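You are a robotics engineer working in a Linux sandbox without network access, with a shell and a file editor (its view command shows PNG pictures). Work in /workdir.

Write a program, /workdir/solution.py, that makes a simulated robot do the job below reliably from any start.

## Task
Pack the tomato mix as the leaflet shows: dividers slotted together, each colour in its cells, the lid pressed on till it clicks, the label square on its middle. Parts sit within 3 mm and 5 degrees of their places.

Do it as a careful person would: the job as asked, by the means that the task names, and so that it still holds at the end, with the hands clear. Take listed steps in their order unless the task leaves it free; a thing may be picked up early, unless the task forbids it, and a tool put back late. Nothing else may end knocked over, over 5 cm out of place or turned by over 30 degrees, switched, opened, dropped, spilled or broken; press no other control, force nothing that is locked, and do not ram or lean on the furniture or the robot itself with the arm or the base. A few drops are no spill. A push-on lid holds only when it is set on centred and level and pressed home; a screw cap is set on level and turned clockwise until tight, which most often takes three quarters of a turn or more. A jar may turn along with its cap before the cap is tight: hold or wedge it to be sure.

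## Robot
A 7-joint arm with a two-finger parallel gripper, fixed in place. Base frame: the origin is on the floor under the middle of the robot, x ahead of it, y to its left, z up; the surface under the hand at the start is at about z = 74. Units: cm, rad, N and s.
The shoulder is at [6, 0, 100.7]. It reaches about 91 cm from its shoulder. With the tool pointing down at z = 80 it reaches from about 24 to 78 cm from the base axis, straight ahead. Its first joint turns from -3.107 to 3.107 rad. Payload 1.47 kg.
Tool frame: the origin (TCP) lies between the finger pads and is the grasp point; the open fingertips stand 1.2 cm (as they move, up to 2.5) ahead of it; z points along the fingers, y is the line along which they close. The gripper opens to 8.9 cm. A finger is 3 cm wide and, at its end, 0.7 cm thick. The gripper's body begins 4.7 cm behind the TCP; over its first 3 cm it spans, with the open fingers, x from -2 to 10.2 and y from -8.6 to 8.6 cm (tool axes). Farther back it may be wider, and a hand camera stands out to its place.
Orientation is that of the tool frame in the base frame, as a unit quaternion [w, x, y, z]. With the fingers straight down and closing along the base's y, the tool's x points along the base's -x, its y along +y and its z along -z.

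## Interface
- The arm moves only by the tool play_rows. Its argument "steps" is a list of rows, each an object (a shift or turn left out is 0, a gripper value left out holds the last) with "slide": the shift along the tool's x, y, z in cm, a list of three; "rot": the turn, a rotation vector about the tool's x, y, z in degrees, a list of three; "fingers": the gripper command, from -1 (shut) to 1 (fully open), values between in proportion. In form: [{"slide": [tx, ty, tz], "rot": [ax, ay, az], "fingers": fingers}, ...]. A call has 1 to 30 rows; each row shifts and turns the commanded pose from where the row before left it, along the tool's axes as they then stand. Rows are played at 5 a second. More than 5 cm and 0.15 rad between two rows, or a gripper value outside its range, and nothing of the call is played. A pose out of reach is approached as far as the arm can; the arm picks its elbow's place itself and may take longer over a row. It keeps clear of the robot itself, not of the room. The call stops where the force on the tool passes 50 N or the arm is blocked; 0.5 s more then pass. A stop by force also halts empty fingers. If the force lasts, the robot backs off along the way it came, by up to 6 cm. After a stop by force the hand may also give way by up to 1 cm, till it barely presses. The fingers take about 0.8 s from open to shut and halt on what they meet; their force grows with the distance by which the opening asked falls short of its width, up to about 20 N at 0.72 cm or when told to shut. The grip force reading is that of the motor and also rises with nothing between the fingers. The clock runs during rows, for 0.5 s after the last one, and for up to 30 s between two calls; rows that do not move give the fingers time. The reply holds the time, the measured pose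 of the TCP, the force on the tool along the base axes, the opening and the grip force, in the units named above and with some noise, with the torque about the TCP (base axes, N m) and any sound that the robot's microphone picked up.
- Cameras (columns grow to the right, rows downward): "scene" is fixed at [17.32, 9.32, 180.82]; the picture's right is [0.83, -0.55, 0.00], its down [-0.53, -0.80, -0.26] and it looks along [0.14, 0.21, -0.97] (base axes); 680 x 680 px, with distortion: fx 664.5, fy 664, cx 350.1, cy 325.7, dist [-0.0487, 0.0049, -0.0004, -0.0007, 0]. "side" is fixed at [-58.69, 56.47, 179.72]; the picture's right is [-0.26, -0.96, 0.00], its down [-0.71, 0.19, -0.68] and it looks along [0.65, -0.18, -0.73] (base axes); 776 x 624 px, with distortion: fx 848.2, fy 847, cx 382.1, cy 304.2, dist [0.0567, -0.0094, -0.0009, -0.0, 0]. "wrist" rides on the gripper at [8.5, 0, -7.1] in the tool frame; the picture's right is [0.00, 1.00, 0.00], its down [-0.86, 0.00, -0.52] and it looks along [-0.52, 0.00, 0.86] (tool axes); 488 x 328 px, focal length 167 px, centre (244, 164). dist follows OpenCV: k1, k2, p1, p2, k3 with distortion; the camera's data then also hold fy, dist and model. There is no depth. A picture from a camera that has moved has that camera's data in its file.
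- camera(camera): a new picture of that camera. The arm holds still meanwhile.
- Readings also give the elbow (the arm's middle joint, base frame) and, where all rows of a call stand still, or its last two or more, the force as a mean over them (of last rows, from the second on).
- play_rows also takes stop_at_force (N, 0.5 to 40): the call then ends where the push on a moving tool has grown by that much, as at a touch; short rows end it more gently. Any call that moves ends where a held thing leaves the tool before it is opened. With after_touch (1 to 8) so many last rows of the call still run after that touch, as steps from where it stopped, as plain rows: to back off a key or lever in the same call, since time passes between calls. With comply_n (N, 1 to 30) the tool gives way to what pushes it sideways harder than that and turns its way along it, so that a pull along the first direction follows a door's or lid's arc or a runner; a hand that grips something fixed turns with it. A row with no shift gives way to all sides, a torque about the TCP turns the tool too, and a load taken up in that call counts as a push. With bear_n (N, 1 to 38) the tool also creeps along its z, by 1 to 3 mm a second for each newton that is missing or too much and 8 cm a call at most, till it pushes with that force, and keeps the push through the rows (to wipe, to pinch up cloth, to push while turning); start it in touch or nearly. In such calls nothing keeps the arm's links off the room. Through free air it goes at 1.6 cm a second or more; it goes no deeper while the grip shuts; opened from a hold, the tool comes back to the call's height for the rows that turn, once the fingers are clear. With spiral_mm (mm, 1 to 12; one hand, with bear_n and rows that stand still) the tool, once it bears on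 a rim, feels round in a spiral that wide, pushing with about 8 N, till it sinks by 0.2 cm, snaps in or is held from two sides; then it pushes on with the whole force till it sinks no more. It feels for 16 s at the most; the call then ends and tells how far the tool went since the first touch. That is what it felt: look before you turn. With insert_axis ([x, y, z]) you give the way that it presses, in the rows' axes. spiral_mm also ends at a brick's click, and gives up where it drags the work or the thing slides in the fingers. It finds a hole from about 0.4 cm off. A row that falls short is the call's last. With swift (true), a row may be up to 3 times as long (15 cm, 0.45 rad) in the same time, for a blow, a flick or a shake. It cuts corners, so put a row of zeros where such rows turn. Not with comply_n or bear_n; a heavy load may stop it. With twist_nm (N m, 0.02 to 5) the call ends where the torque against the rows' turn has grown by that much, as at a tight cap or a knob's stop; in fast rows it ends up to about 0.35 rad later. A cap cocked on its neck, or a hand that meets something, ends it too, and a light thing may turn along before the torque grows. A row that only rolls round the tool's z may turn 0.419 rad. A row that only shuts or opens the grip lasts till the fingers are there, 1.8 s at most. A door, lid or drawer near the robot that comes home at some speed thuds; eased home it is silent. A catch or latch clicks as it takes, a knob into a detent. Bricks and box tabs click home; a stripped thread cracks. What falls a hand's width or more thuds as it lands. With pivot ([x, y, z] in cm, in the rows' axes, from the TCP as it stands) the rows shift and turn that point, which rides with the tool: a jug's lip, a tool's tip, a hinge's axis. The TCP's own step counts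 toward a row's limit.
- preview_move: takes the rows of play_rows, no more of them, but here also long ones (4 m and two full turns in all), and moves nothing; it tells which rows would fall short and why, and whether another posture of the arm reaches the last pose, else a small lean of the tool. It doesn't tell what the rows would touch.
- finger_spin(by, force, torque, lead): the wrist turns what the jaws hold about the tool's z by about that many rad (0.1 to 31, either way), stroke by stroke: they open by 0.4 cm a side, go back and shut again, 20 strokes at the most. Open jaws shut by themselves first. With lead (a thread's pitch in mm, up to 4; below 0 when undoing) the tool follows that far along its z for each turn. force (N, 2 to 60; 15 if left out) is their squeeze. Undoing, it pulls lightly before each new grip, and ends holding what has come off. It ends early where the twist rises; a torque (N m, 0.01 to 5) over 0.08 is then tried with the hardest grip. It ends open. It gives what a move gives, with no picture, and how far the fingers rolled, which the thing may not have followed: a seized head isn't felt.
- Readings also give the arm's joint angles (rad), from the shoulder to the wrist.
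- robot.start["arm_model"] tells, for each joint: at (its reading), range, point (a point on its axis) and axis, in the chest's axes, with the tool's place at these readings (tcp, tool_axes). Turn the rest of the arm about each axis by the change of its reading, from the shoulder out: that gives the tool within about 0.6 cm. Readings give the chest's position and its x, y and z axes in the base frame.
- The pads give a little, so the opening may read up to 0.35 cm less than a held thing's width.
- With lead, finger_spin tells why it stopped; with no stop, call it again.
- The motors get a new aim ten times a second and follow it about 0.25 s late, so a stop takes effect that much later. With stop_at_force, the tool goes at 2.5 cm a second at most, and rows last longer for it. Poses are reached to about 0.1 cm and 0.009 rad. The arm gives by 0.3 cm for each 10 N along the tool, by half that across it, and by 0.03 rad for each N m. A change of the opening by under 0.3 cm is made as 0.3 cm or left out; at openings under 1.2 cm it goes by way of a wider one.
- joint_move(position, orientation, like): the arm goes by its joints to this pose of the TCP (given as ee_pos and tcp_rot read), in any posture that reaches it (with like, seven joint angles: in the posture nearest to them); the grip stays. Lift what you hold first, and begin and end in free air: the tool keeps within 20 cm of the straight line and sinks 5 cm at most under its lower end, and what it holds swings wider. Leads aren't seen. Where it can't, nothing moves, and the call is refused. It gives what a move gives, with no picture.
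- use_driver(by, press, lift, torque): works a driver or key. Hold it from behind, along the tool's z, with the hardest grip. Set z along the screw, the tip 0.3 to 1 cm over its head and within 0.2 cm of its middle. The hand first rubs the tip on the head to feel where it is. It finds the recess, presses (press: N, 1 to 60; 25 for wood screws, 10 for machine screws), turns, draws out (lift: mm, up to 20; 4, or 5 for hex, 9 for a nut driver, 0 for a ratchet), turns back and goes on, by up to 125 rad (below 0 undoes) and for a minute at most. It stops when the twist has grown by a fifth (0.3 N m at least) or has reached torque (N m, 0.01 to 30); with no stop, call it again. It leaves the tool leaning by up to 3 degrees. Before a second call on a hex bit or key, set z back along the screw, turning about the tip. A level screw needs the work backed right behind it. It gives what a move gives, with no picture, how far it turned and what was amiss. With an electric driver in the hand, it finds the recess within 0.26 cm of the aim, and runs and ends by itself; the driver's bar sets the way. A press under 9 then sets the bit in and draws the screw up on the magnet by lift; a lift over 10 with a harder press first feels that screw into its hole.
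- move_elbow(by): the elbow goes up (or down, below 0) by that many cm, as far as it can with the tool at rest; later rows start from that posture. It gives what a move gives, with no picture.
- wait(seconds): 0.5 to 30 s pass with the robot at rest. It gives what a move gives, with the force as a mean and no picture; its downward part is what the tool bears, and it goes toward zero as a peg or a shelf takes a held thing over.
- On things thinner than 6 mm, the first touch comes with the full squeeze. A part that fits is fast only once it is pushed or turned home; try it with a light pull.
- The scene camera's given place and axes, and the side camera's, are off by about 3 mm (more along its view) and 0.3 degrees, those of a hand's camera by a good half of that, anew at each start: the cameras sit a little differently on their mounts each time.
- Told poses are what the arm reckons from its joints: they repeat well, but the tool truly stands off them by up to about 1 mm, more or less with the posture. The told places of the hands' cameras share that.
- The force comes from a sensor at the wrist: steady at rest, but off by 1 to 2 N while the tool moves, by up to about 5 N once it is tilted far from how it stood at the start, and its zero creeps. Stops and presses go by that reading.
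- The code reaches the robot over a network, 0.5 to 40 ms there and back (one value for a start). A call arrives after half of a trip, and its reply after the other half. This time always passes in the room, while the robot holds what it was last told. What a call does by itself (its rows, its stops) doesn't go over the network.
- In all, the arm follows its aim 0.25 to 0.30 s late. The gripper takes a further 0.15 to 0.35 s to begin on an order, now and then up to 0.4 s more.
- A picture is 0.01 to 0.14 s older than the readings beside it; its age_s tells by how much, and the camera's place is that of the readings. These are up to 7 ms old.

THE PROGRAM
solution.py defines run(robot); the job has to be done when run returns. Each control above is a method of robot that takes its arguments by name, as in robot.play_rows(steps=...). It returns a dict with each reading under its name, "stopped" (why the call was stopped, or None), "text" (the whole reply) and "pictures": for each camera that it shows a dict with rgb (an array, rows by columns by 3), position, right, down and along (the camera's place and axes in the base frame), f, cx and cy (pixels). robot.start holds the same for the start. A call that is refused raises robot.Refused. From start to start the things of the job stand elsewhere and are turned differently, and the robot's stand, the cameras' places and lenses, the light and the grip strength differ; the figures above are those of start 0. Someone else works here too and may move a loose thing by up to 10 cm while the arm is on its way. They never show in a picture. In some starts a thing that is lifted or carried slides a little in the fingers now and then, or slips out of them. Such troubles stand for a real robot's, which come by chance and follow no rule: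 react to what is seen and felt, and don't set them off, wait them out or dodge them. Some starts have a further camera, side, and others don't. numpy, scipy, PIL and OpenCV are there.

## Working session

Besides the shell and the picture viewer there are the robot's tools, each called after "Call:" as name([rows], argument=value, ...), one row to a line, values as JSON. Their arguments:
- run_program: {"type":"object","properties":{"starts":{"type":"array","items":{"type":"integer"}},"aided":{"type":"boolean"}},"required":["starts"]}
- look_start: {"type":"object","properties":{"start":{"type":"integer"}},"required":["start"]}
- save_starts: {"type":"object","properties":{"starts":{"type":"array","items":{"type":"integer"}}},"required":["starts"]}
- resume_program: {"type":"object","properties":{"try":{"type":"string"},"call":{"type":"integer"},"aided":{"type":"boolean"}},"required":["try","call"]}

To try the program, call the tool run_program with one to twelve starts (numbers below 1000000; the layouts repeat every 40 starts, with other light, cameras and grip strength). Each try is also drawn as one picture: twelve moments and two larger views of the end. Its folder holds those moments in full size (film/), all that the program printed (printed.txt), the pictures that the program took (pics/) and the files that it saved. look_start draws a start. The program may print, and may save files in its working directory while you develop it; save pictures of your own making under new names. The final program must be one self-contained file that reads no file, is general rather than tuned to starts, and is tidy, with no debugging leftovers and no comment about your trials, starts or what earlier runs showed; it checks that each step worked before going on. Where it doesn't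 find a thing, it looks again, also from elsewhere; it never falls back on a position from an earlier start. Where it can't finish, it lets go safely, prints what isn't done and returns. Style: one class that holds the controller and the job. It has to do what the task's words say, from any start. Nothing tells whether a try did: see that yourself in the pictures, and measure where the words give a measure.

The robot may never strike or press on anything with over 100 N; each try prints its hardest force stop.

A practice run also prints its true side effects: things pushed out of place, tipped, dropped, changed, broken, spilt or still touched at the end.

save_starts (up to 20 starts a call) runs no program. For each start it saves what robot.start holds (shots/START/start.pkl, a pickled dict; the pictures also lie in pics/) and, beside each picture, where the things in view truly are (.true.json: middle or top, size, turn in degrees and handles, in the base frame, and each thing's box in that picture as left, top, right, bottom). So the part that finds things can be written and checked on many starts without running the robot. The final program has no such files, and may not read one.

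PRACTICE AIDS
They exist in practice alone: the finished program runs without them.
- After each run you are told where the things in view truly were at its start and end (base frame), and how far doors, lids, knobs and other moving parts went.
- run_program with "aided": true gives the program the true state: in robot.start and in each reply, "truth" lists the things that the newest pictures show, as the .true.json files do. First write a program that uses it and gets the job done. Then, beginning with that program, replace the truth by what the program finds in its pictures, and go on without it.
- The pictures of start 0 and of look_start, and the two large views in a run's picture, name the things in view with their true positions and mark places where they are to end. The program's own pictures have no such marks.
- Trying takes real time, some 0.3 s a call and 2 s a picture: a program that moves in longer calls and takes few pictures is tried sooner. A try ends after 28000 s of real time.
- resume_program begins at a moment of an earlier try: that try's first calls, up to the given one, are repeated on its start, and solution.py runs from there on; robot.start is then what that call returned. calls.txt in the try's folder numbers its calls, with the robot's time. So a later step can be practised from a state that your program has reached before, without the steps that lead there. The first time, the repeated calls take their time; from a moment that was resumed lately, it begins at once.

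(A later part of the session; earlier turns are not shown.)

Call:
run_program(starts=[140,141,142,143,144,145,146,147,148,149,150,151], aided=false)

```text
start 140: the program ran to its end; ended at 487 s after 349 calls; force stops 0; side effects: none; picture: runs/081_start140/film.png
truly, at the start (base frame, cm): long divider middle [54.3, 20.1, 76.1], turned -56.0 degrees; short divider middle [44.4, 13.4, 76.1], turned -56.0 degrees; short divider middle [47.7, 15.6, 76.1], turned -56.0 degrees; short divider middle [51.0, 17.9, 76.1], turned -56.0 degrees; cocktail tomato middle [17.9, 55.2, 76.0], turned -143.0 degrees; cocktail tomato middle [24.7, 68.8, 76.0], turned -96.0 degrees; cocktail tomato middle [8.4, 56.6, 76.0], turned -49.0 degrees; cocktail tomato middle [23.3, 59.3, 76.0], turned -2.0 degrees; cocktail tomato middle [28.8, 63.4, 76.0], turned 45.0 degrees; cocktail tomato middle [13.8, 60.7, 76.0], turned 92.0 degrees; cocktail tomato middle [19.3, 64.7, 76.0], turned 139.0 degrees; cocktail tomato middle [12.4, 51.1, 76.0], turned -174.0 degrees; tomato label middle [6.4, 71.0, 81.0], turned -53.0 degrees; domed lid middle [79.2, 35.2, 75.0], turned 39.0 degrees; cell punnet middle [37.5, 41.0, 76.6], turned -45.0 degrees; pulp tray middle [18.6, 60.0, 74.7], turned -53.0 degrees
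truly, at the end (base frame, cm): long divider middle [37.4, 41.3, 76.5], turned 135.0 degrees; short divider middle [34.0, 44.7, 76.5], turned 45.0 degrees; short divider middle [37.5, 41.3, 76.5], turned 45.0 degrees; short divider middle [40.9, 37.8, 76.5], turned 45.0 degrees; cocktail tomato middle [30.7, 44.7, 76.6], turned -170.0 degrees; cocktail tomato middle [44.2, 37.9, 76.6], turned -129.0 degrees; cocktail tomato middle [34.0, 48.1, 76.6], turned -96.0 degrees; cocktail tomato middle [40.8, 34.5, 76.6], turned -25.0 degrees; cocktail tomato middle [37.5, 37.9, 76.6], turned 17.0 degrees; cocktail tomato middle [37.5, 44.7, 76.6], turned 51.0 degrees; cocktail tomato middle [40.9, 41.2, 76.6], turned 107.0 degrees; cocktail tomato middle [34.1, 41.3, 76.6], turned 154.0 degrees; tomato label middle [37.4, 41.2, 80.0], turned -45.0 degrees; domed lid middle [37.5, 41.2, 79.0], turned 135.0 degrees; cell punnet middle [37.5, 41.2, 76.6], turned -45.0 degrees; pulp tray middle [18.6, 60.0, 74.7], turned -53.0 degrees
The tomato mix is packed.

start 141: the program ran to its end; ended at 456 s after 335 calls; force stops 0; side effects: none; picture: runs/081_start141/film.png
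truly, at the start (base frame, cm): long divider middle [43.6, -32.7, 76.1], turned -112.0 degrees; short divider middle [32.5, -28.2, 76.1], turned -112.0 degrees; short divider middle [36.2, -29.7, 76.1], turned -112.0 degrees; short divider middle [39.9, -31.2, 76.1], turned -112.0 degrees; cocktail tomato middle [39.7, 20.1, 76.0], turned -178.0 degrees; cocktail tomato middle [53.1, 27.3, 76.0], turned -131.0 degrees; cocktail tomato middle [32.7, 26.7, 76.0], turned -84.0 degrees; cocktail tomato middle [46.5, 20.3, 76.0], turned -37.0 degrees; cocktail tomato middle [53.3, 20.5, 76.0], turned 10.0 degrees; cocktail tomato middle [39.5, 26.9, 76.0], turned 57.0 degrees; cocktail tomato middle [46.3, 27.1, 76.0], turned 104.0 degrees; cocktail tomato middle [32.9, 19.9, 76.0], turned 151.0 degrees; tomato label middle [39.0, 41.9, 81.0], turned -118.0 degrees; domed lid middle [65.5, -35.6, 75.0], turned 175.0 degrees; cell punnet middle [45.5, -2.5, 76.6], turned -90.0 degrees; divider rack middle [38.1, -30.5, 74.7], turned -112.0 degrees
truly, at the end (base frame, cm): long divider middle [45.7, -2.6, 76.5], turned -90.0 degrees; short divider middle [45.7, 2.2, 76.5], turned 0.0 degrees; short divider middle [45.7, -2.6, 76.5], turned 0.0 degrees; short divider middle [45.7, -7.4, 76.5], turned 0.0 degrees; cocktail tomato middle [43.3, 4.6, 76.6], turned 143.0 degrees; cocktail tomato middle [48.0, -9.8, 76.6], turned -160.0 degrees; cocktail tomato middle [48.0, 4.5, 76.6], turned -131.0 degrees; cocktail tomato middle [43.2, -9.8, 76.6], turned -69.0 degrees; cocktail tomato middle [43.3, -5.1, 76.6], turned -12.0 degrees; cocktail tomato middle [48.1, -0.3, 76.6], turned 18.0 degrees; cocktail tomato middle [48.1, -5.1, 76.6], turned 77.0 degrees; cocktail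 tomato middle [43.3, -0.2, 76.6], turned 106.0 degrees; tomato label middle [45.6, -2.5, 80.0], turned -90.0 degrees; domed lid middle [45.6, -2.6, 79.0], turned 90.0 degrees; cell punnet middle [45.6, -2.6, 76.6], turned -90.0 degrees; pulp tray middle [43.0, 23.6, 74.7], turned -88.0 degrees
The tomato mix is packed.

start 142: the program ran to its end; ended at 467 s after 336 calls; force stops 0; side effects: none; picture: runs/081_start142/film.png
truly, at the start (base frame, cm): long divider middle [52.2, 20.5, 76.1], turned -46.0 degrees; short divider middle [43.6, 12.1, 76.1], turned -46.0 degrees; short divider middle [46.5, 14.9, 76.1], turned -46.0 degrees; short divider middle [49.3, 17.7, 76.1], turned -46.0 degrees; cocktail tomato middle [16.4, 51.6, 76.0], turned -131.0 degrees; cocktail tomato middle [20.1, 66.3, 76.0], turned -84.0 degrees; cocktail tomato middle [6.8, 50.9, 76.0], turned -37.0 degrees; cocktail tomato middle [20.8, 56.7, 76.0], turned 10.0 degrees; cocktail tomato middle [25.3, 61.9, 76.0], turned 57.0 degrees; cocktail tomato middle [11.2, 56.0, 76.0], turned 104.0 degrees; cocktail tomato middle [15.7, 61.2, 76.0], turned 151.0 degrees; cocktail tomato middle [11.9, 46.4, 76.0], turned -162.0 degrees; tomato label middle [20.3, 76.0, 81.0], turned -46.0 degrees; domed lid middle [55.7, 46.5, 75.0], turned -55.0 degrees; cell punnet middle [37.5, 41.0, 76.6], turned -45.0 degrees; divider rack middle [47.9, 16.3, 74.7], turned -46.0 degrees
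truly, at the end (base frame, cm): long divider middle [37.5, 41.2, 76.5], turned 135.0 degrees; short divider middle [34.1, 44.7, 76.5], turned 45.0 degrees; short divider middle [40.9, 37.8, 76.5], turned 45.0 degrees; short divider middle [37.5, 41.3, 76.5], turned 45.0 degrees; cocktail tomato middle [30.7, 44.7, 76.6], turned -169.0 degrees; cocktail tomato middle [44.2, 37.9, 76.6], turned -117.0 degrees; cocktail tomato middle [34.0, 48.1, 76.6], turned -81.0 degrees; cocktail tomato middle [40.8, 34.5, 76.6], turned -25.0 degrees; cocktail tomato middle [37.5, 38.0, 76.6], turned 30.0 degrees; cocktail tomato middle [37.4, 44.7, 76.6], turned 65.0 degrees; cocktail tomato middle [40.9, 41.3, 76.6], turned 121.0 degrees; cocktail tomato middle [33.9, 41.3, 76.6], turned 152.0 degrees; tomato label middle [37.4, 41.2, 80.0], turned -44.0 degrees; domed lid middle [37.5, 41.2, 79.0], turned -45.0 degrees; cell punnet middle [37.5, 41.2, 76.6], turned -45.0 degrees; pulp tray middle [16.0, 56.4, 74.7], turned -41.0 degrees
The tomato mix is packed.

start 143: the program ran to its end; ended at 518 s after 377 calls; force stops 0; side effects: none; picture: runs/081_start143/film.png
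truly, at the start (base frame, cm): long divider middle [69.1, 14.6, 76.1], turned -60.0 degrees; short divider middle [58.7, 8.6, 76.1], turned -60.0 degrees; short divider middle [62.2, 10.6, 76.1], turned -60.0 degrees; short divider middle [65.7, 12.6, 76.1], turned -60.0 degrees; cocktail tomato middle [30.7, 47.3, 76.0], turned -134.0 degrees; cocktail tomato middle [35.2, 61.8, 76.0], turned -87.0 degrees; cocktail tomato middle [21.1, 47.1, 76.0], turned -40.0 degrees; cocktail tomato middle [35.4, 52.2, 76.0], turned 7.0 degrees; cocktail tomato middle [40.1, 57.0, 76.0], turned 54.0 degrees; cocktail tomato middle [25.8, 52.0, 76.0], turned 101.0 degrees; cocktail tomato middle [30.5, 56.9, 76.0], turned 148.0 degrees; cocktail tomato middle [26.0, 42.4, 76.0], turned -165.0 degrees; tomato label middle [15.7, 57.8, 81.0], turned -30.0 degrees; domed lid middle [68.7, 32.9, 75.0], turned 134.0 degrees; cell punnet middle [44.5, 33.9, 76.6], turned -45.0 degrees; divider rack middle [63.9, 11.6, 74.7], turned -60.0 degrees
truly, at the end (base frame, cm): long divider middle [44.6, 34.1, 76.5], turned -45.0 degrees; short divider middle [41.2, 37.5, 76.5], turned 45.0 degrees; short divider middle [44.7, 34.0, 76.5], turned 45.0 degrees; short divider middle [48.1, 30.6, 76.5], turned 45.0 degrees; cocktail tomato middle [37.9, 37.4, 76.6], turned -151.0 degrees; cocktail tomato middle [51.3, 30.6, 76.6], turned -103.0 degrees; cocktail tomato middle [41.1, 40.9, 76.6], turned -60.0 degrees; cocktail tomato middle [48.1, 27.3, 76.6], turned -10.0 degrees; cocktail tomato middle [44.7, 30.6, 76.6], turned 46.0 degrees; cocktail tomato middle [44.5, 37.4, 76.6], turned 82.0 degrees; cocktail tomato middle [48.0, 34.0, 76.6], turned 124.0 degrees; cocktail tomato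 middle [41.3, 34.1, 76.6], turned 176.0 degrees; tomato label middle [44.6, 34.0, 80.0], turned -45.0 degrees; domed lid middle [44.7, 34.0, 79.0], turned 135.0 degrees; cell punnet middle [44.7, 34.0, 76.6], turned -45.0 degrees; pulp tray middle [30.6, 52.1, 74.7], turned -44.0 degrees
The tomato mix is packed.

start 144: the program ran to its end; ended at 680 s after 486 calls; force stops 0; side effects: none; picture: runs/081_start144/film.png
truly, at the start (base frame, cm): long divider middle [56.0, 12.0, 76.1], turned -42.0 degrees; short divider middle [47.9, 3.0, 76.1], turned -42.0 degrees; short divider middle [50.6, 6.0, 76.1], turned -42.0 degrees; short divider middle [53.3, 9.0, 76.1], turned -42.0 degrees; cocktail tomato middle [22.5, 39.5, 76.0], turned -141.0 degrees; cocktail tomato middle [28.7, 53.4, 76.0], turned -94.0 degrees; cocktail tomato middle [12.9, 40.4, 76.0], turned -47.0 degrees; cocktail tomato middle [27.8, 43.8, 76.0], turned 0.0 degrees; cocktail tomato middle [33.0, 48.1, 76.0], turned 47.0 degrees; cocktail tomato middle [18.2, 44.7, 76.0], turned 94.0 degrees; cocktail tomato middle [23.5, 49.1, 76.0], turned 141.0 degrees; cocktail tomato middle [17.3, 35.2, 76.0], turned -172.0 degrees; tomato label middle [7.8, 52.8, 81.0], turned -23.0 degrees; domed lid middle [63.4, 25.3, 75.0], turned -136.0 degrees; pulp tray middle [23.0, 44.3, 74.7], turned -51.0 degrees; narrow label dispenser middle [10.0, 58.0, 77.6], turned -23.0 degrees
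truly, at the end (base frame, cm): long divider middle [41.0, 30.6, 76.5], turned -45.0 degrees; short divider middle [44.5, 27.1, 76.5], turned 45.0 degrees; short divider middle [41.1, 30.6, 76.5], turned 45.0 degrees; short divider middle [37.6, 34.0, 76.5], turned 45.0 degrees; cocktail tomato middle [34.2, 34.0, 76.6], turned -166.0 degrees; cocktail tomato middle [47.8, 27.1, 76.6], turned -115.0 degrees; cocktail tomato middle [37.6, 37.3, 76.6], turned -82.0 degrees; cocktail tomato middle [44.4, 23.7, 76.6], turned -21.0 degrees; cocktail tomato middle [41.1, 27.1, 76.6], turned 33.0 degrees; cocktail tomato middle [41.1, 34.0, 76.6], turned 65.0 degrees; cocktail tomato middle [44.5, 30.6, 76.6], turned 119.0 degrees; cocktail tomato middle [37.7, 30.5, 76.6], turned 158.0 degrees; tomato label middle [41.1, 30.4, 80.0], turned -45.0 degrees; domed lid middle [41.0, 30.5, 79.0], turned 135.0 degrees; cell punnet middle [41.0, 30.5, 76.6], turned -45.0 degrees; pulp tray middle [23.0, 44.3, 74.7], turned -51.0 degrees
lid: it slipped out of the fingers
letting go: it slipped out of the fingers
lid: it does not click
lid: it is not seen on the punnet
lid: the fingers missed it
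lid: it slipped out of the fingers
The tomato mix is packed.

start 145: the program ran to its end; ended at 482 s after 341 calls; force stops 0; side effects: none; picture: runs/081_start145/film.png
truly, at the start (base frame, cm): long divider middle [61.6, 25.8, 76.1], turned -58.0 degrees; short divider middle [51.4, 19.4, 76.1], turned -58.0 degrees; short divider middle [54.8, 21.5, 76.1], turned -58.0 degrees; short divider middle [58.2, 23.6, 76.1], turned -58.0 degrees; cocktail tomato middle [26.6, 56.5, 76.0], turned -136.0 degrees; cocktail tomato middle [31.6, 70.9, 76.0], turned -89.0 degrees; cocktail tomato middle [17.0, 56.6, 76.0], turned -42.0 degrees; cocktail tomato middle [31.5, 61.2, 76.0], turned 5.0 degrees; cocktail tomato middle [36.3, 66.0, 76.0], turned 52.0 degrees; cocktail tomato middle [21.9, 61.4, 76.0], turned 99.0 degrees; cocktail tomato middle [26.7, 66.1, 76.0], turned 146.0 degrees; cocktail tomato middle [21.7, 51.8, 76.0], turned -167.0 degrees; tomato label middle [13.1, 69.9, 81.0], turned -23.0 degrees; domed lid middle [70.2, 33.3, 75.0], turned 131.0 degrees; pulp tray middle [26.7, 61.3, 74.7], turned -46.0 degrees; narrow label dispenser middle [15.4, 75.1, 77.6], turned -23.0 degrees
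truly, at the end (base frame, cm): long divider middle [44.6, 48.2, 76.5], turned 135.0 degrees; short divider middle [48.0, 44.8, 76.5], turned 45.0 degrees; short divider middle [44.7, 48.2, 76.5], turned 45.0 degrees; short divider middle [41.2, 51.7, 76.5], turned 45.0 degrees; cocktail tomato middle [37.8, 51.7, 76.6], turned -163.0 degrees; cocktail tomato middle [51.4, 44.7, 76.6], turned -109.0 degrees; cocktail tomato middle [41.3, 54.9, 76.6], turned -66.0 degrees; cocktail tomato middle [48.0, 41.5, 76.6], turned -19.0 degrees; cocktail tomato middle [44.7, 44.8, 76.6], turned 34.0 degrees; cocktail tomato middle [44.7, 51.5, 76.6], turned 75.0 degrees; cocktail tomato middle [48.1, 48.2, 76.6], turned 115.0 degrees; cocktail tomato middle [41.4, 48.2, 76.6], turned 164.0 degrees; tomato label middle [44.7, 48.2, 80.0], turned -45.0 degrees; domed lid middle [44.6, 48.2, 79.0], turned -45.0 degrees; cell punnet middle [44.6, 48.2, 76.6], turned -45.0 degrees; pulp tray middle [26.7, 61.3, 74.7], turned -46.0 degrees
The tomato mix is packed.

start 146: the program ran to its end; ended at 578 s after 406 calls; force stops 0; side effects: none; picture: runs/081_start146/film.png
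truly, at the start (base frame, cm): long divider middle [75.7, 21.5, 76.1], turned -65.0 degrees; short divider middle [64.8, 16.4, 76.1], turned -65.0 degrees; short divider middle [68.4, 18.1, 76.1], turned -65.0 degrees; short divider middle [72.0, 19.8, 76.1], turned -65.0 degrees; cocktail tomato middle [31.2, 53.6, 76.0], turned -136.0 degrees; cocktail tomato middle [36.3, 67.9, 76.0], turned -89.0 degrees; cocktail tomato middle [21.6, 53.8, 76.0], turned -42.0 degrees; cocktail tomato middle [36.1, 58.3, 76.0], turned 5.0 degrees; cocktail tomato middle [41.0, 63.0, 76.0], turned 52.0 degrees; cocktail tomato middle [26.5, 58.5, 76.0], turned 99.0 degrees; cocktail tomato middle [31.4, 63.2, 76.0], turned 146.0 degrees; cocktail tomato middle [26.3, 48.9, 76.0], turned -167.0 degrees; tomato label middle [7.3, 63.3, 81.0], turned -73.0 degrees; domed lid middle [61.6, 45.5, 75.0], turned 133.0 degrees; narrow label dispenser middle [12.7, 65.0, 77.6], turned -73.0 degrees; pulp tray middle [31.3, 58.4, 74.7], turned -46.0 degrees
truly, at the end (base frame, cm): long divider middle [44.7, 41.1, 76.5], turned 135.0 degrees; short divider middle [44.7, 41.1, 76.5], turned 45.0 degrees; short divider middle [48.1, 37.6, 76.5], turned 45.0 degrees; short divider middle [41.3, 44.5, 76.5], turned 45.0 degrees; cocktail tomato middle [37.9, 44.5, 76.6], turned -157.0 degrees; cocktail tomato middle [51.5, 37.6, 76.6], turned -107.0 degrees; cocktail tomato middle [41.4, 47.9, 76.6], turned -67.0 degrees; cocktail tomato middle [48.2, 34.2, 76.6], turned -15.0 degrees; cocktail tomato middle [44.8, 37.6, 76.6], turned 40.0 degrees; cocktail tomato middle [44.8, 44.4, 76.6], turned 77.0 degrees; cocktail tomato middle [48.1, 41.0, 76.6], turned 116.0 degrees; cocktail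 tomato middle [41.4, 41.1, 76.6], turned 170.0 degrees; tomato label middle [44.7, 41.1, 80.0], turned -45.0 degrees; domed lid middle [44.7, 41.1, 79.0], turned -45.0 degrees; cell punnet middle [44.7, 41.1, 76.6], turned -45.0 degrees; pulp tray middle [31.3, 58.4, 74.7], turned -46.0 degrees
long divider: it slipped out of the fingers
The tomato mix is packed.

start 147: the program ran to its end; ended at 601 s after 416 calls; force stops 0; side effects: none; picture: runs/081_start147/film.png
truly, at the start (base frame, cm): long divider middle [53.8, 20.8, 76.1], turned -42.0 degrees; short divider middle [45.9, 11.9, 76.1], turned -42.0 degrees; short divider middle [48.5, 14.8, 76.1], turned -42.0 degrees; short divider middle [51.2, 17.8, 76.1], turned -42.0 degrees; cocktail tomato middle [17.1, 58.8, 76.0], turned -137.0 degrees; cocktail tomato middle [22.5, 73.0, 76.0], turned -90.0 degrees; cocktail tomato middle [7.5, 59.2, 76.0], turned -43.0 degrees; cocktail tomato middle [22.1, 63.4, 76.0], turned 4.0 degrees; cocktail tomato middle [27.1, 68.0, 76.0], turned 51.0 degrees; cocktail tomato middle [12.5, 63.8, 76.0], turned 98.0 degrees; cocktail tomato middle [17.5, 68.4, 76.0], turned 145.0 degrees; cocktail tomato middle [12.1, 54.2, 76.0], turned -168.0 degrees; tomato label middle [7.3, 75.1, 81.0], turned -32.0 degrees; domed lid middle [70.5, 36.8, 75.0], turned -97.0 degrees; cell punnet middle [33.9, 44.5, 76.6], turned -45.0 degrees; divider rack middle [49.9, 16.3, 74.7], turned -42.0 degrees
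truly, at the end (base frame, cm): long divider middle [33.9, 44.8, 76.5], turned 135.0 degrees; short divider middle [30.5, 48.2, 76.5], turned 45.0 degrees; short divider middle [33.9, 44.7, 76.5], turned 45.0 degrees; short divider middle [37.3, 41.3, 76.5], turned 45.0 degrees; cocktail tomato middle [27.3, 48.1, 76.6], turned -171.0 degrees; cocktail tomato middle [40.6, 41.4, 76.6], turned -124.0 degrees; cocktail tomato middle [30.5, 51.5, 76.6], turned -89.0 degrees; cocktail tomato middle [37.4, 37.9, 76.6], turned -25.0 degrees; cocktail tomato middle [34.0, 41.4, 76.6], turned 16.0 degrees; cocktail tomato middle [33.9, 48.2, 76.6], turned 56.0 degrees; cocktail tomato middle [37.4, 44.7, 76.6], turned 111.0 degrees; cocktail tomato middle [30.5, 44.7, 76.6], turned 152.0 degrees; tomato label middle [33.9, 44.7, 80.0], turned -45.0 degrees; domed lid middle [33.9, 44.7, 79.0], turned -45.0 degrees; cell punnet middle [33.9, 44.7, 76.6], turned -45.0 degrees; pulp tray middle [17.3, 63.6, 74.7], turned -47.0 degrees
long divider: it slipped out of the fingers
short divider 3: it slipped out of the fingers
The tomato mix is packed.

start 148: the program ran to its end; ended at 556 s after 393 calls; force stops 0; side effects: none; picture: runs/081_start148/film.png
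truly, at the start (base frame, cm): long divider middle [58.6, 8.1, 76.1], turned -42.0 degrees; short divider middle [50.6, -0.7, 76.1], turned -42.0 degrees; short divider middle [53.3, 2.2, 76.1], turned -42.0 degrees; short divider middle [55.9, 5.2, 76.1], turned -42.0 degrees; cocktail tomato middle [20.8, 42.3, 76.0], turned -128.0 degrees; cocktail tomato middle [23.8, 57.2, 76.0], turned -81.0 degrees; cocktail tomato middle [11.2, 41.2, 76.0], turned -34.0 degrees; cocktail tomato middle [25.0, 47.7, 76.0], turned 13.0 degrees; cocktail tomato middle [29.2, 53.0, 76.0], turned 60.0 degrees; cocktail tomato middle [15.4, 46.5, 76.0], turned 107.0 degrees; cocktail tomato middle [19.6, 51.9, 76.0], turned 154.0 degrees; cocktail tomato middle [16.6, 37.0, 76.0], turned -159.0 degrees; tomato label middle [8.0, 62.7, 81.0], turned -70.0 degrees; domed lid middle [82.1, 20.7, 75.0], turned -119.0 degrees; cell punnet middle [41.0, 30.4, 76.6], turned -45.0 degrees; leaflet middle [58.6, 53.7, 87.3], turned -55.0 degrees
truly, at the end (base frame, cm): long divider middle [41.1, 30.5, 76.5], turned -45.0 degrees; short divider middle [37.8, 33.9, 76.5], turned 45.0 degrees; short divider middle [41.2, 30.5, 76.5], turned 45.0 degrees; short divider middle [44.6, 27.0, 76.5], turned 45.0 degrees; cocktail tomato middle [34.5, 33.9, 76.6], turned -155.0 degrees; cocktail tomato middle [48.0, 27.0, 76.6], turned -107.0 degrees; cocktail tomato middle [37.8, 37.3, 76.6], turned -68.0 degrees; cocktail tomato middle [44.6, 23.6, 76.6], turned -12.0 degrees; cocktail tomato middle [41.2, 27.0, 76.6], turned 45.0 degrees; cocktail tomato middle [41.1, 33.8, 76.6], turned 79.0 degrees; cocktail tomato middle [44.6, 30.6, 76.6], turned 120.0 degrees; cocktail tomato middle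 [37.9, 30.5, 76.6], turned 172.0 degrees; tomato label middle [41.1, 30.5, 80.0], turned -45.0 degrees; domed lid middle [41.2, 30.5, 79.0], turned 135.0 degrees; cell punnet middle [41.2, 30.5, 76.6], turned -45.0 degrees; leaflet middle [58.6, 53.7, 87.3], turned -55.0 degrees
lid: it slipped out of the fingers
lid: it slipped out of the fingers
The tomato mix is packed.

start 149: the program ran to its end; ended at 455 s after 337 calls; force stops 0; side effects: none; picture: runs/081_start149/film.png
truly, at the start (base frame, cm): long divider middle [43.8, -33.2, 76.1], turned -100.0 degrees; short divider middle [32.0, -31.1, 76.1], turned -100.0 degrees; short divider middle [35.9, -31.8, 76.1], turned -100.0 degrees; short divider middle [39.8, -32.5, 76.1], turned -100.0 degrees; cocktail tomato middle [41.9, 18.0, 76.0], turned 176.0 degrees; cocktail tomato middle [55.9, 23.7, 76.0], turned -137.0 degrees; cocktail tomato middle [35.6, 25.3, 76.0], turned -90.0 degrees; cocktail tomato middle [48.6, 17.5, 76.0], turned -43.0 degrees; cocktail tomato middle [55.4, 16.9, 76.0], turned 4.0 degrees; cocktail tomato middle [42.4, 24.7, 76.0], turned 51.0 degrees; cocktail tomato middle [49.2, 24.2, 76.0], turned 98.0 degrees; cocktail tomato middle [35.1, 18.5, 76.0], turned 145.0 degrees; tomato label middle [50.6, 37.3, 81.0], turned -94.0 degrees; domed lid middle [58.0, -33.0, 75.0], turned -92.0 degrees; divider rack middle [37.9, -32.2, 74.7], turned -100.0 degrees; cell punnet middle [45.5, -2.5, 76.6], turned -90.0 degrees
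truly, at the end (base frame, cm): long divider middle [45.7, -2.3, 76.5], turned -90.0 degrees; short divider middle [45.7, 2.5, 76.5], turned 0.0 degrees; short divider middle [45.7, -7.2, 76.5], turned 0.0 degrees; short divider middle [45.7, -2.3, 76.5], turned 0.0 degrees; cocktail tomato middle [43.3, 4.9, 76.6], turned 143.0 degrees; cocktail tomato middle [48.0, -9.5, 76.6], turned -169.0 degrees; cocktail tomato middle [48.1, 4.8, 76.6], turned -133.0 degrees; cocktail tomato middle [43.3, -9.4, 76.6], turned -71.0 degrees; cocktail tomato middle [43.3, -4.8, 76.6], turned -10.0 degrees; cocktail tomato middle [48.1, 0.1, 76.6], turned 11.0 degrees; cocktail tomato middle [48.1, -4.7, 76.6], turned 73.0 degrees; cocktail tomato middle [43.4, 0.1, 76.6], turned 107.0 degrees; tomato label middle [45.7, -2.4, 80.0], turned -90.0 degrees; domed lid middle [45.6, -2.4, 79.0], turned -90.0 degrees; cell punnet middle [45.6, -2.4, 76.6], turned -90.0 degrees; pulp tray middle [45.5, 21.1, 74.7], turned -94.0 degrees
The tomato mix is packed.

start 150: the program ran to its end; ended at 539 s after 389 calls; force stops 0; side effects: none; picture: runs/081_start150/film.png
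truly, at the start (base frame, cm): long divider middle [44.9, -27.4, 76.1], turned -119.0 degrees; short divider middle [34.3, -21.6, 76.1], turned -119.0 degrees; short divider middle [37.8, -23.5, 76.1], turned -119.0 degrees; short divider middle [41.3, -25.5, 76.1], turned -119.0 degrees; cocktail tomato middle [40.8, 20.6, 76.0], turned -177.0 degrees; cocktail tomato middle [54.1, 28.0, 76.0], turned -130.0 degrees; cocktail tomato middle [33.7, 27.1, 76.0], turned -83.0 degrees; cocktail tomato middle [47.6, 20.9, 76.0], turned -36.0 degrees; cocktail tomato middle [54.4, 21.2, 76.0], turned 11.0 degrees; cocktail tomato middle [40.5, 27.4, 76.0], turned 58.0 degrees; cocktail tomato middle [47.3, 27.7, 76.0], turned 105.0 degrees; cocktail tomato middle [34.0, 20.3, 76.0], turned 152.0 degrees; tomato label middle [54.5, 43.7, 81.0], turned -97.0 degrees; domed lid middle [64.7, -21.8, 75.0], turned 121.0 degrees; cell punnet middle [45.5, 2.5, 76.6], turned -90.0 degrees; divider rack middle [39.6, -24.5, 74.7], turned -119.0 degrees
truly, at the end (base frame, cm): long divider middle [45.7, 2.5, 76.5], turned 90.0 degrees; short divider middle [45.6, 2.5, 76.5], turned 0.0 degrees; short divider middle [45.7, 7.4, 76.5], turned 0.0 degrees; short divider middle [45.7, -2.3, 76.5], turned 0.0 degrees; cocktail tomato middle [43.2, 9.6, 76.6], turned 148.0 degrees; cocktail tomato middle [48.0, -4.7, 76.6], turned -160.0 degrees; cocktail tomato middle [48.1, 9.7, 76.6], turned -128.0 degrees; cocktail tomato middle [43.3, -4.7, 76.6], turned -67.0 degrees; cocktail tomato middle [43.3, 0.1, 76.6], turned -12.0 degrees; cocktail tomato middle [48.1, 4.8, 76.6], turned 19.0 degrees; cocktail tomato middle [48.2, 0.0, 76.6], turned 72.0 degrees; cocktail tomato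 middle [43.2, 4.7, 76.6], turned 112.0 degrees; tomato label middle [45.7, 2.5, 80.0], turned -90.0 degrees; domed lid middle [45.7, 2.5, 79.0], turned -90.0 degrees; cell punnet middle [45.7, 2.5, 76.6], turned -90.0 degrees; pulp tray middle [44.0, 24.1, 74.7], turned -87.0 degrees
lid: it slipped out of the fingers
The tomato mix is packed.

start 151: the program ran to its end; ended at 476 s after 350 calls; force stops 0; side effects: none; picture: runs/081_start151/film.png
truly, at the start (base frame, cm): long divider middle [26.5, -60.2, 76.1], turned -132.0 degrees; short divider middle [17.6, -52.2, 76.1], turned -132.0 degrees; short divider middle [20.6, -54.9, 76.1], turned -132.0 degrees; short divider middle [23.5, -57.6, 76.1], turned -132.0 degrees; cocktail tomato middle [58.3, -24.6, 76.0], turned 140.0 degrees; cocktail tomato middle [73.1, -28.0, 76.0], turned -173.0 degrees; cocktail tomato middle [57.4, -15.0, 76.0], turned -126.0 degrees; cocktail tomato middle [63.6, -28.9, 76.0], turned -79.0 degrees; cocktail tomato middle [68.8, -33.2, 76.0], turned -32.0 degrees; cocktail tomato middle [62.7, -19.3, 76.0], turned 15.0 degrees; cocktail tomato middle [67.9, -23.7, 76.0], turned 62.0 degrees; cocktail tomato middle [53.1, -20.3, 76.0], turned 109.0 degrees; tomato label middle [86.2, -20.1, 81.0], turned -163.0 degrees; domed lid middle [32.8, -80.2, 75.0], turned -62.0 degrees; pulp tray middle [63.1, -24.1, 74.7], turned -130.0 degrees; cell punnet middle [48.1, -44.5, 76.6], turned -135.0 degrees
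truly, at the end (base frame, cm): long divider middle [48.2, -44.6, 76.5], turned -135.0 degrees; short divider middle [44.8, -48.1, 76.5], turned -45.0 degrees; short divider middle [48.2, -44.6, 76.5], turned -45.0 degrees; short divider middle [51.7, -41.2, 76.5], turned -45.0 degrees; cocktail tomato middle [51.7, -37.8, 76.6], turned 123.0 degrees; cocktail tomato middle [44.8, -51.5, 76.6], turned 173.0 degrees; cocktail tomato middle [55.0, -41.2, 76.6], turned -147.0 degrees; cocktail tomato middle [41.4, -48.0, 76.6], turned -95.0 degrees; cocktail tomato middle [44.7, -44.8, 76.6], turned -42.0 degrees; cocktail tomato middle [51.5, -44.6, 76.6], turned -5.0 degrees; cocktail tomato middle [48.2, -48.1, 76.6], turned 36.0 degrees; cocktail tomato middle [48.2, -41.3, 76.6], turned 90.0 degrees; tomato label middle [48.1, -44.6, 80.0], turned -133.0 degrees; domed lid middle [48.2, -44.6, 79.0], turned -135.0 degrees; cell punnet middle [48.2, -44.6, 76.6], turned -135.0 degrees; pulp tray middle [63.1, -24.1, 74.7], turned -130.0 degrees
The tomato mix is packed.
```

```bash
cd /workdir && ls runs/081_start144 | head -20 && head -c 2500 dev74.py
```

```text
calls.txt
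film
film.png
pics
printed.txt
solution.py
import numpy as np
D={112:((44.5,34.1,-45),[(44.5,34.1)],[(41.1,37.5),(48.0,30.8),(44.6,34.1)],[(37.7,37.5),(51.3,30.7),(44.5,30.8),(47.8,27.5),(41.1,40.6),(44.5,37.5),(47.9,34.1),(41.1,34.2)],(44.5,34.0)),
113:((50.5,2.5,-90),[(50.5,2.5)],[(50.6,2.5),(50.6,7.3),(50.5,-2.4)],[(48.3,9.6),(52.8,-4.7),(53.1,9.6),(48.0,-4.7),(48.1,.1),(53,4.7),(53,-.1),(48.3,4.8)],(50.5,2.5)),
114:((51.7,34.1,-45),[(51.6,34.1)],[(51.7,34.1),(55.1,30.7),(48.2,37.6)],[(44.9,37.5),(58.4,30.7),(48.2,40.9),(55.1,27.3),(51.8,30.6),(51.7,37.5),(55.1,34.1),(48.3,34.1)],(51.7,34.1)),
115:((44.6,34.1,-45),[(44.6,34.1)],[(41.2,37.6),(44.6,34.1),(48,30.7)],[(37.7,37.5),(51.4,30.6),(41.1,40.9),(47.9,27.4),(44.7,30.7),(44.6,37.4),(48,34.2),(41.2,34.2)],(44.6,34.1)),
116:((37.6,34.0,-45),[(37.6,34)],[(41,30.6),(37.5,34),(34.1,37.5)],[(30.8,37.5),(44.3,30.7),(34.2,40.9),(41,27.3),(37.5,30.7),(37.6,37.4),(41,34.1),(34.2,34.1)],(37.6,34.1)),
117:((45.6,-7.4,-90),[(45.6,-7.4)],[(45.6,-7.4),(45.6,-12.3),(45.6,-2.6)],[(43.3,-.3),(48,-14.6),(48,-.2),(43.2,-14.6),(43.3,-9.8),(48.1,-5),(48.1,-9.8),(43.3,-5)],(45.6,-7.6)),
118:((34.1,44.6,-45),[(34.1,44.6)],[(30.6,48),(37.5,41.2),(34,44.6)],[(27.3,48.1),(40.7,41.2),(30.6,51.5),(37.4,37.8),(34.1,41.3),(34,48),(37.4,44.6),(30.8,44.7)],(34.1,44.6)),
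119:((41.0,30.4,-45),[(41,30.4)],[(41.1,30.5),(44.5,27),(37.6,33.9)],[(34.3,33.9),(47.8,27.1),(37.7,37.2),(44.5,23.6),(41,27.1),(41,33.8),(44.4,30.5),(37.6,30.5)],(41,30.6)),
120:((37.5,34.1,-45),[(37.5,34.1)],[(34.1,37.5),(37.5,34.1),(40.9,30.6)],[(30.6,37.6),(44.2,30.6),(34,40.9),(40.8,27.3),(37.4,30.7),(37.5,37.6),(40.9,34),(34.1,34.2)],(37.4,34.1)),
121:((48.1,37.6,-45),[(48.1,37.7)],[(44.7,41.1),(48.2,37.7),(51.5,34.3)],[(41.3,41.2),(55,34.3),(44.8,44.4),(51.3,31),(48.1,34.4),(48.1,41.1),(51.4,37.7),(44.8,37.7)],(48.2,37.7)),
122:((55.5,7.4,-90),[(55.5,7.3)],[(55.5,12.2),(55.6,7.3),(55.6,2.5)],[(53.1,14.5),(57.9,.1),(58,14.5),(53.2,0),(53.2,5),(57.9,9.7),(58.1,4.9),(53.2,9.7)],(55.5,7.4)),
123:((45.5,-7.4,-90),[(45.5,-7.5)],[(45.6,-2.6),(45.5,-12.3),(45.5,-7.4)],[(43.2,-.1),(47.9,-14.6),(47.9,-.3),(43.1,-14.7),(43.1,-9.9),(48,-5.1),(48,-9.9),(43.2,-5.2)],(45.4,-7.4))}
for s,(p,L,S,T,lab) in D.items():
    a=np.radians(p[2]);R=np.array([[np.cos(a),-np.sin(a)],[np.sin(a),np.cos(a)]])
    loc=lambda q:(np.array(q)-p[:2])@R
    def dev(q,pl): return min(np.linalg.norm(loc(q)-x) for x in pl)
    cells=[np.array([4.8*(c-1.5),4.8*(r-.5)]) for c in range(4) for r in range(2)]
    print(s,'long %.2f'%dev(L[0],[np
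```

View /workdir/runs/081_start144/film.png

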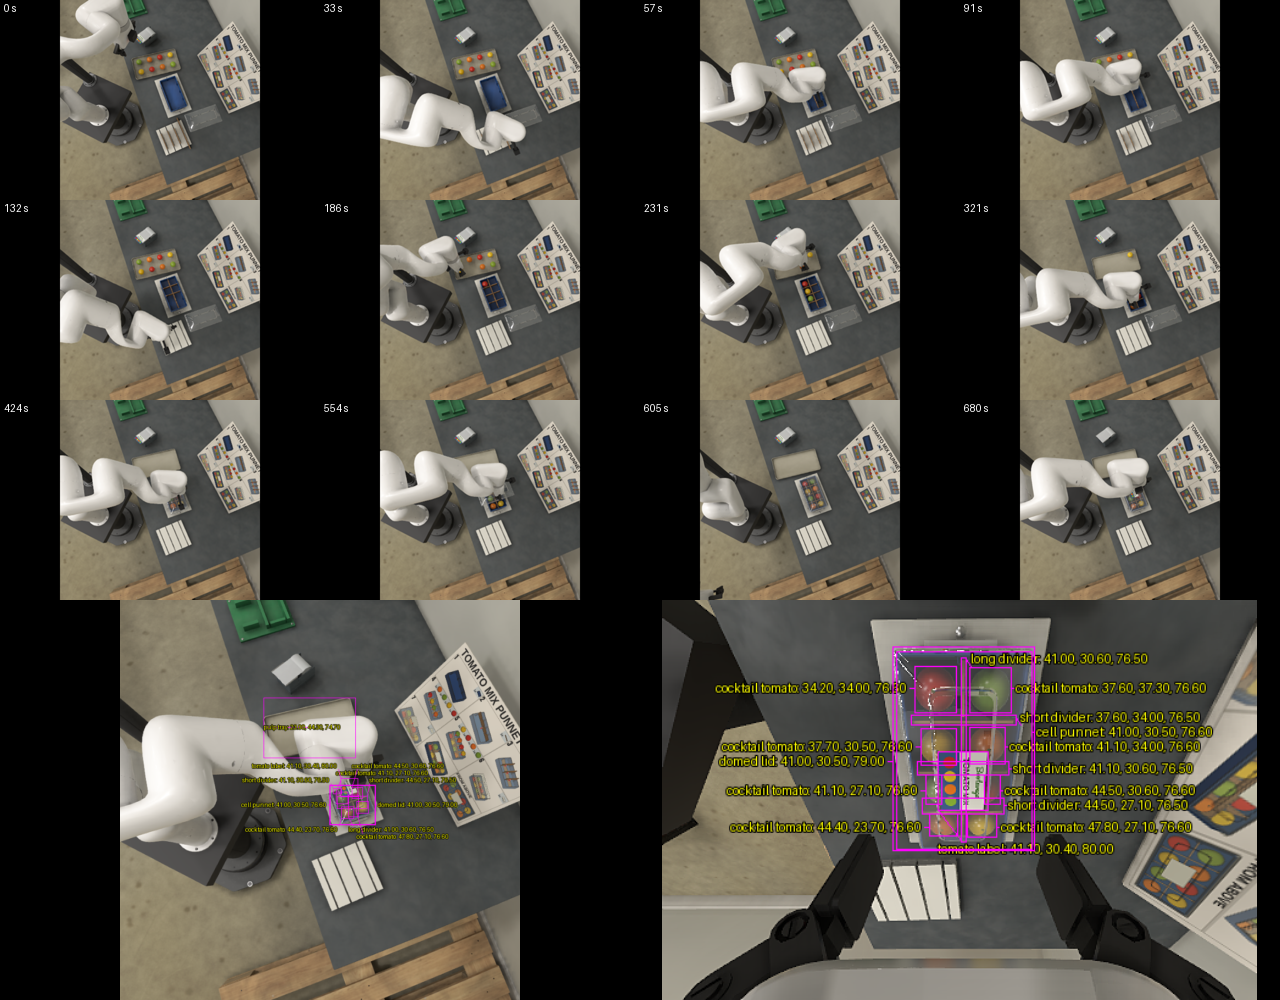

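```bash
cd /workdir && cat > dev81.py <<'EOF'
import numpy as np
# punnet (x,y,deg), long, shorts, tomatoes, label (x,y,deg), lid
D={
140:((37.5,41.2,-45),(37.4,41.3),[(34.0,44.7),(37.5,41.3),(40.9,37.8)],[(30.7,44.7),(44.2,37.9),(34.0,48.1),(40.8,34.5),(37.5,37.9),(37.5,44.7),(40.9,41.2),(34.1,41.3)],(37.4,41.2,-45),(37.5,41.2)),
141:((45.6,-2.6,-90),(45.7,-2.6),[(45.7,2.2),(45.7,-2.6),(45.7,-7.4)],[(43.3,4.6),(48.0,-9.8),(48.0,4.5),(43.2,-9.8),(43.3,-5.1),(48.1,-.3),(48.1,-5.1),(43.3,-.2)],(45.6,-2.5,-90),(45.6,-2.6)),
142:((37.5,41.2,-45),(37.5,41.2),[(34.1,44.7),(40.9,37.8),(37.5,41.3)],[(30.7,44.7),(44.2,37.9),(34.0,48.1),(40.8,34.5),(37.5,38.0),(37.4,44.7),(40.9,41.3),(33.9,41.3)],(37.4,41.2,-44),(37.5,41.2)),
143:((44.7,34.0,-45),(44.6,34.1),[(41.2,37.5),(44.7,34.0),(48.1,30.6)],[(37.9,37.4),(51.3,30.6),(41.1,40.9),(48.1,27.3),(44.7,30.6),(44.5,37.4),(48.0,34.0),(41.3,34.1)],(44.6,34.0,-45),(44.7,34.0)),
144:((41.0,30.5,-45),(41.0,30.6),[(44.5,27.1),(41.1,30.6),(37.6,34.0)],[(34.2,34.0),(47.8,27.1),(37.6,37.3),(44.4,23.7),(41.1,27.1),(41.1,34.0),(44.5,30.6),(37.7,30.5)],(41.1,30.4,-45),(41.0,30.5)),
145:((44.6,48.2,-45),(44.6,48.2),[(48.0,44.8),(44.7,48.2),(41.2,51.7)],[(37.8,51.7),(51.4,44.7),(41.3,54.9),(48.0,41.5),(44.7,44.8),(44.7,51.5),(48.1,48.2),(41.4,48.2)],(44.7,48.2,-45),(44.6,48.2)),
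146:((44.7,41.1,-45),(44.7,41.1),[(44.7,41.1),(48.1,37.6),(41.3,44.5)],[(37.9,44.5),(51.5,37.6),(41.4,47.9),(48.2,34.2),(44.8,37.6),(44.8,44.4),(48.1,41.0),(41.4,41.1)],(44.7,41.1,-45),(44.7,41.1)),
147:((33.9,44.7,-45),(33.9,44.8),[(30.5,48.2),(33.9,44.7),(37.3,41.3)],[(27.3,48.1),(40.6,41.4),(30.5,51.5),(37.4,37.9),(34.0,41.4),(33.9,48.2),(37.4,44.7),(30.5,44.7)],(33.9,44.7,-45),(33.9,44.7)),
148:((41.2,30.5,-45),(41.1,30.5),[(37.8,33.9),(41.2,30.5),(44.6,27.0)],[(34.5,33.9),(48.0,27.0),(37.8,37.3),(44.6,23.6),(41.2,27.0),(41.1,33.8),(44.6,30.6),(37.9,30.5)],(41.1,30.5,-45),(41.2,30.5)),
149:((45.6,-2.4,-90),(45.7,-2.3),[(45.7,2.5),(45.7,-7.2),(45.7,-2.3)],[(43.3,4.9),(48.0,-9.5),(48.1,4.8),(43.3,-9.4),(43.3,-4.8),(48.1,.1),(48.1,-4.7),(43.4,.1)],(45.7,-2.4,-90),(45.6,-2.4)),
150:((45.7,2.5,-90),(45.7,2.5),[(45.6,2.5),(45.7,7.4),(45.7,-2.3)],[(43.2,9.6),(48.0,-4.7),(48.1,9.7),(43.3,-4.7),(43.3,.1),(48.1,4.8),(48.2,0),(43.2,4.7)],(45.7,2.5,-90),(45.7,2.5)),
151:((48.2,-44.6,-135),(48.2,-44.6),[(44.8,-48.1),(48.2,-44.6),(51.7,-41.2)],[(51.7,-37.8),(44.8,-51.5),(55.0,-41.2),(41.4,-48.0),(44.7,-44.8),(51.5,-44.6),(48.2,-48.1),(48.2,-41.3)],(48.1,-44.6,-133),(48.2,-44.6)),
}
for s,(p,L,S,T,lab,lid) in D.items():
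    a=np.radians(p[2]);R=np.array([[np.cos(a),-np.sin(a)],[np.sin(a),np.cos(a)]])
    loc=lambda q:(np.array(q[:2])-p[:2])@R
    dev=lambda q,pl:min(np.linalg.norm(loc(q)-x) for x in pl)
    cells=[np.array([4.8*(c-1.5),4.8*(r-.5)]) for r in range(2) for c in range(4)]
    order=[int(np.argmin([np.linalg.norm(loc(t)-x) for x in cells])) for t in T]
    print(s,'long %.2f short %.2f tomato %.2f lid %.2f label %.2f / %d deg'%(dev(L,[np.zeros(2)]),max(dev(q,[np.array([k*4.8,0]) for k in(-1,0,1)]) for q in S),max(dev(t,cells) for t in T),dev(lid,[np.zeros(2)]),dev(lab,[np.zeros(2)]),abs(lab[2]-p[2])),order)
EOF
python3 dev81.py
python3 - <<'EOF'
from PIL import Image
import glob
ims=[]
for s in range(140,152):
    f=sorted(glob.glob(f'/workdir/runs/081_start{s}/pics/*wrist.png'))[-1]
    ims.append(Image.open(f).convert('RGB'))
W=max(i.width for i in ims);H=max(i.height for i in ims)
m=Image.new('RGB',(W*4,H*3))
for k,i in enumerate(ims): m.paste(i,((k%4)*W,(k//4)*H))
m.save('/workdir/ends081.png');print(m.size)
EOF
cmp solution.py runs/081_start140/solution.py && echo same
```

```text
140 long 0.14 short 0.15 tomato 0.15 lid 0.00 label 0.10 / 0 deg [0, 7, 4, 3, 2, 5, 6, 1]
141 long 0.10 short 0.10 tomato 0.14 lid 0.00 label 0.10 / 0 deg [0, 7, 4, 3, 2, 5, 6, 1]
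142 long 0.00 short 0.11 tomato 0.23 lid 0.00 label 0.10 / 1 deg [0, 7, 4, 3, 2, 5, 6, 1]
143 long 0.14 short 0.15 tomato 0.23 lid 0.00 label 0.10 / 0 deg [0, 7, 4, 3, 2, 5, 6, 1]
144 long 0.10 short 0.14 tomato 0.15 lid 0.00 label 0.14 / 0 deg [0, 7, 4, 3, 2, 5, 6, 1]
145 long 0.00 short 0.11 tomato 0.19 lid 0.00 label 0.10 / 0 deg [0, 7, 4, 3, 2, 5, 6, 1]
146 long 0.00 short 0.11 tomato 0.15 lid 0.00 label 0.00 / 0 deg [0, 7, 4, 3, 2, 5, 6, 1]
147 long 0.10 short 0.11 tomato 0.19 lid 0.00 label 0.00 / 0 deg [0, 7, 4, 3, 2, 5, 6, 1]
148 long 0.10 short 0.11 tomato 0.14 lid 0.00 label 0.10 / 0 deg [0, 7, 4, 3, 2, 5, 6, 1]
149 long 0.14 short 0.14 tomato 0.22 lid 0.00 label 0.10 / 0 deg [0, 7, 4, 3, 2, 5, 6, 1]
150 long 0.00 short 0.10 tomato 0.22 lid 0.00 label 0.00 / 0 deg [0, 7, 4, 3, 2, 5, 6, 1]
151 long 0.00 short 0.11 tomato 0.23 lid 0.00 label 0.10 / 2 deg [0, 7, 4, 3, 2, 5, 6, 1]
(1952, 984)
same
```

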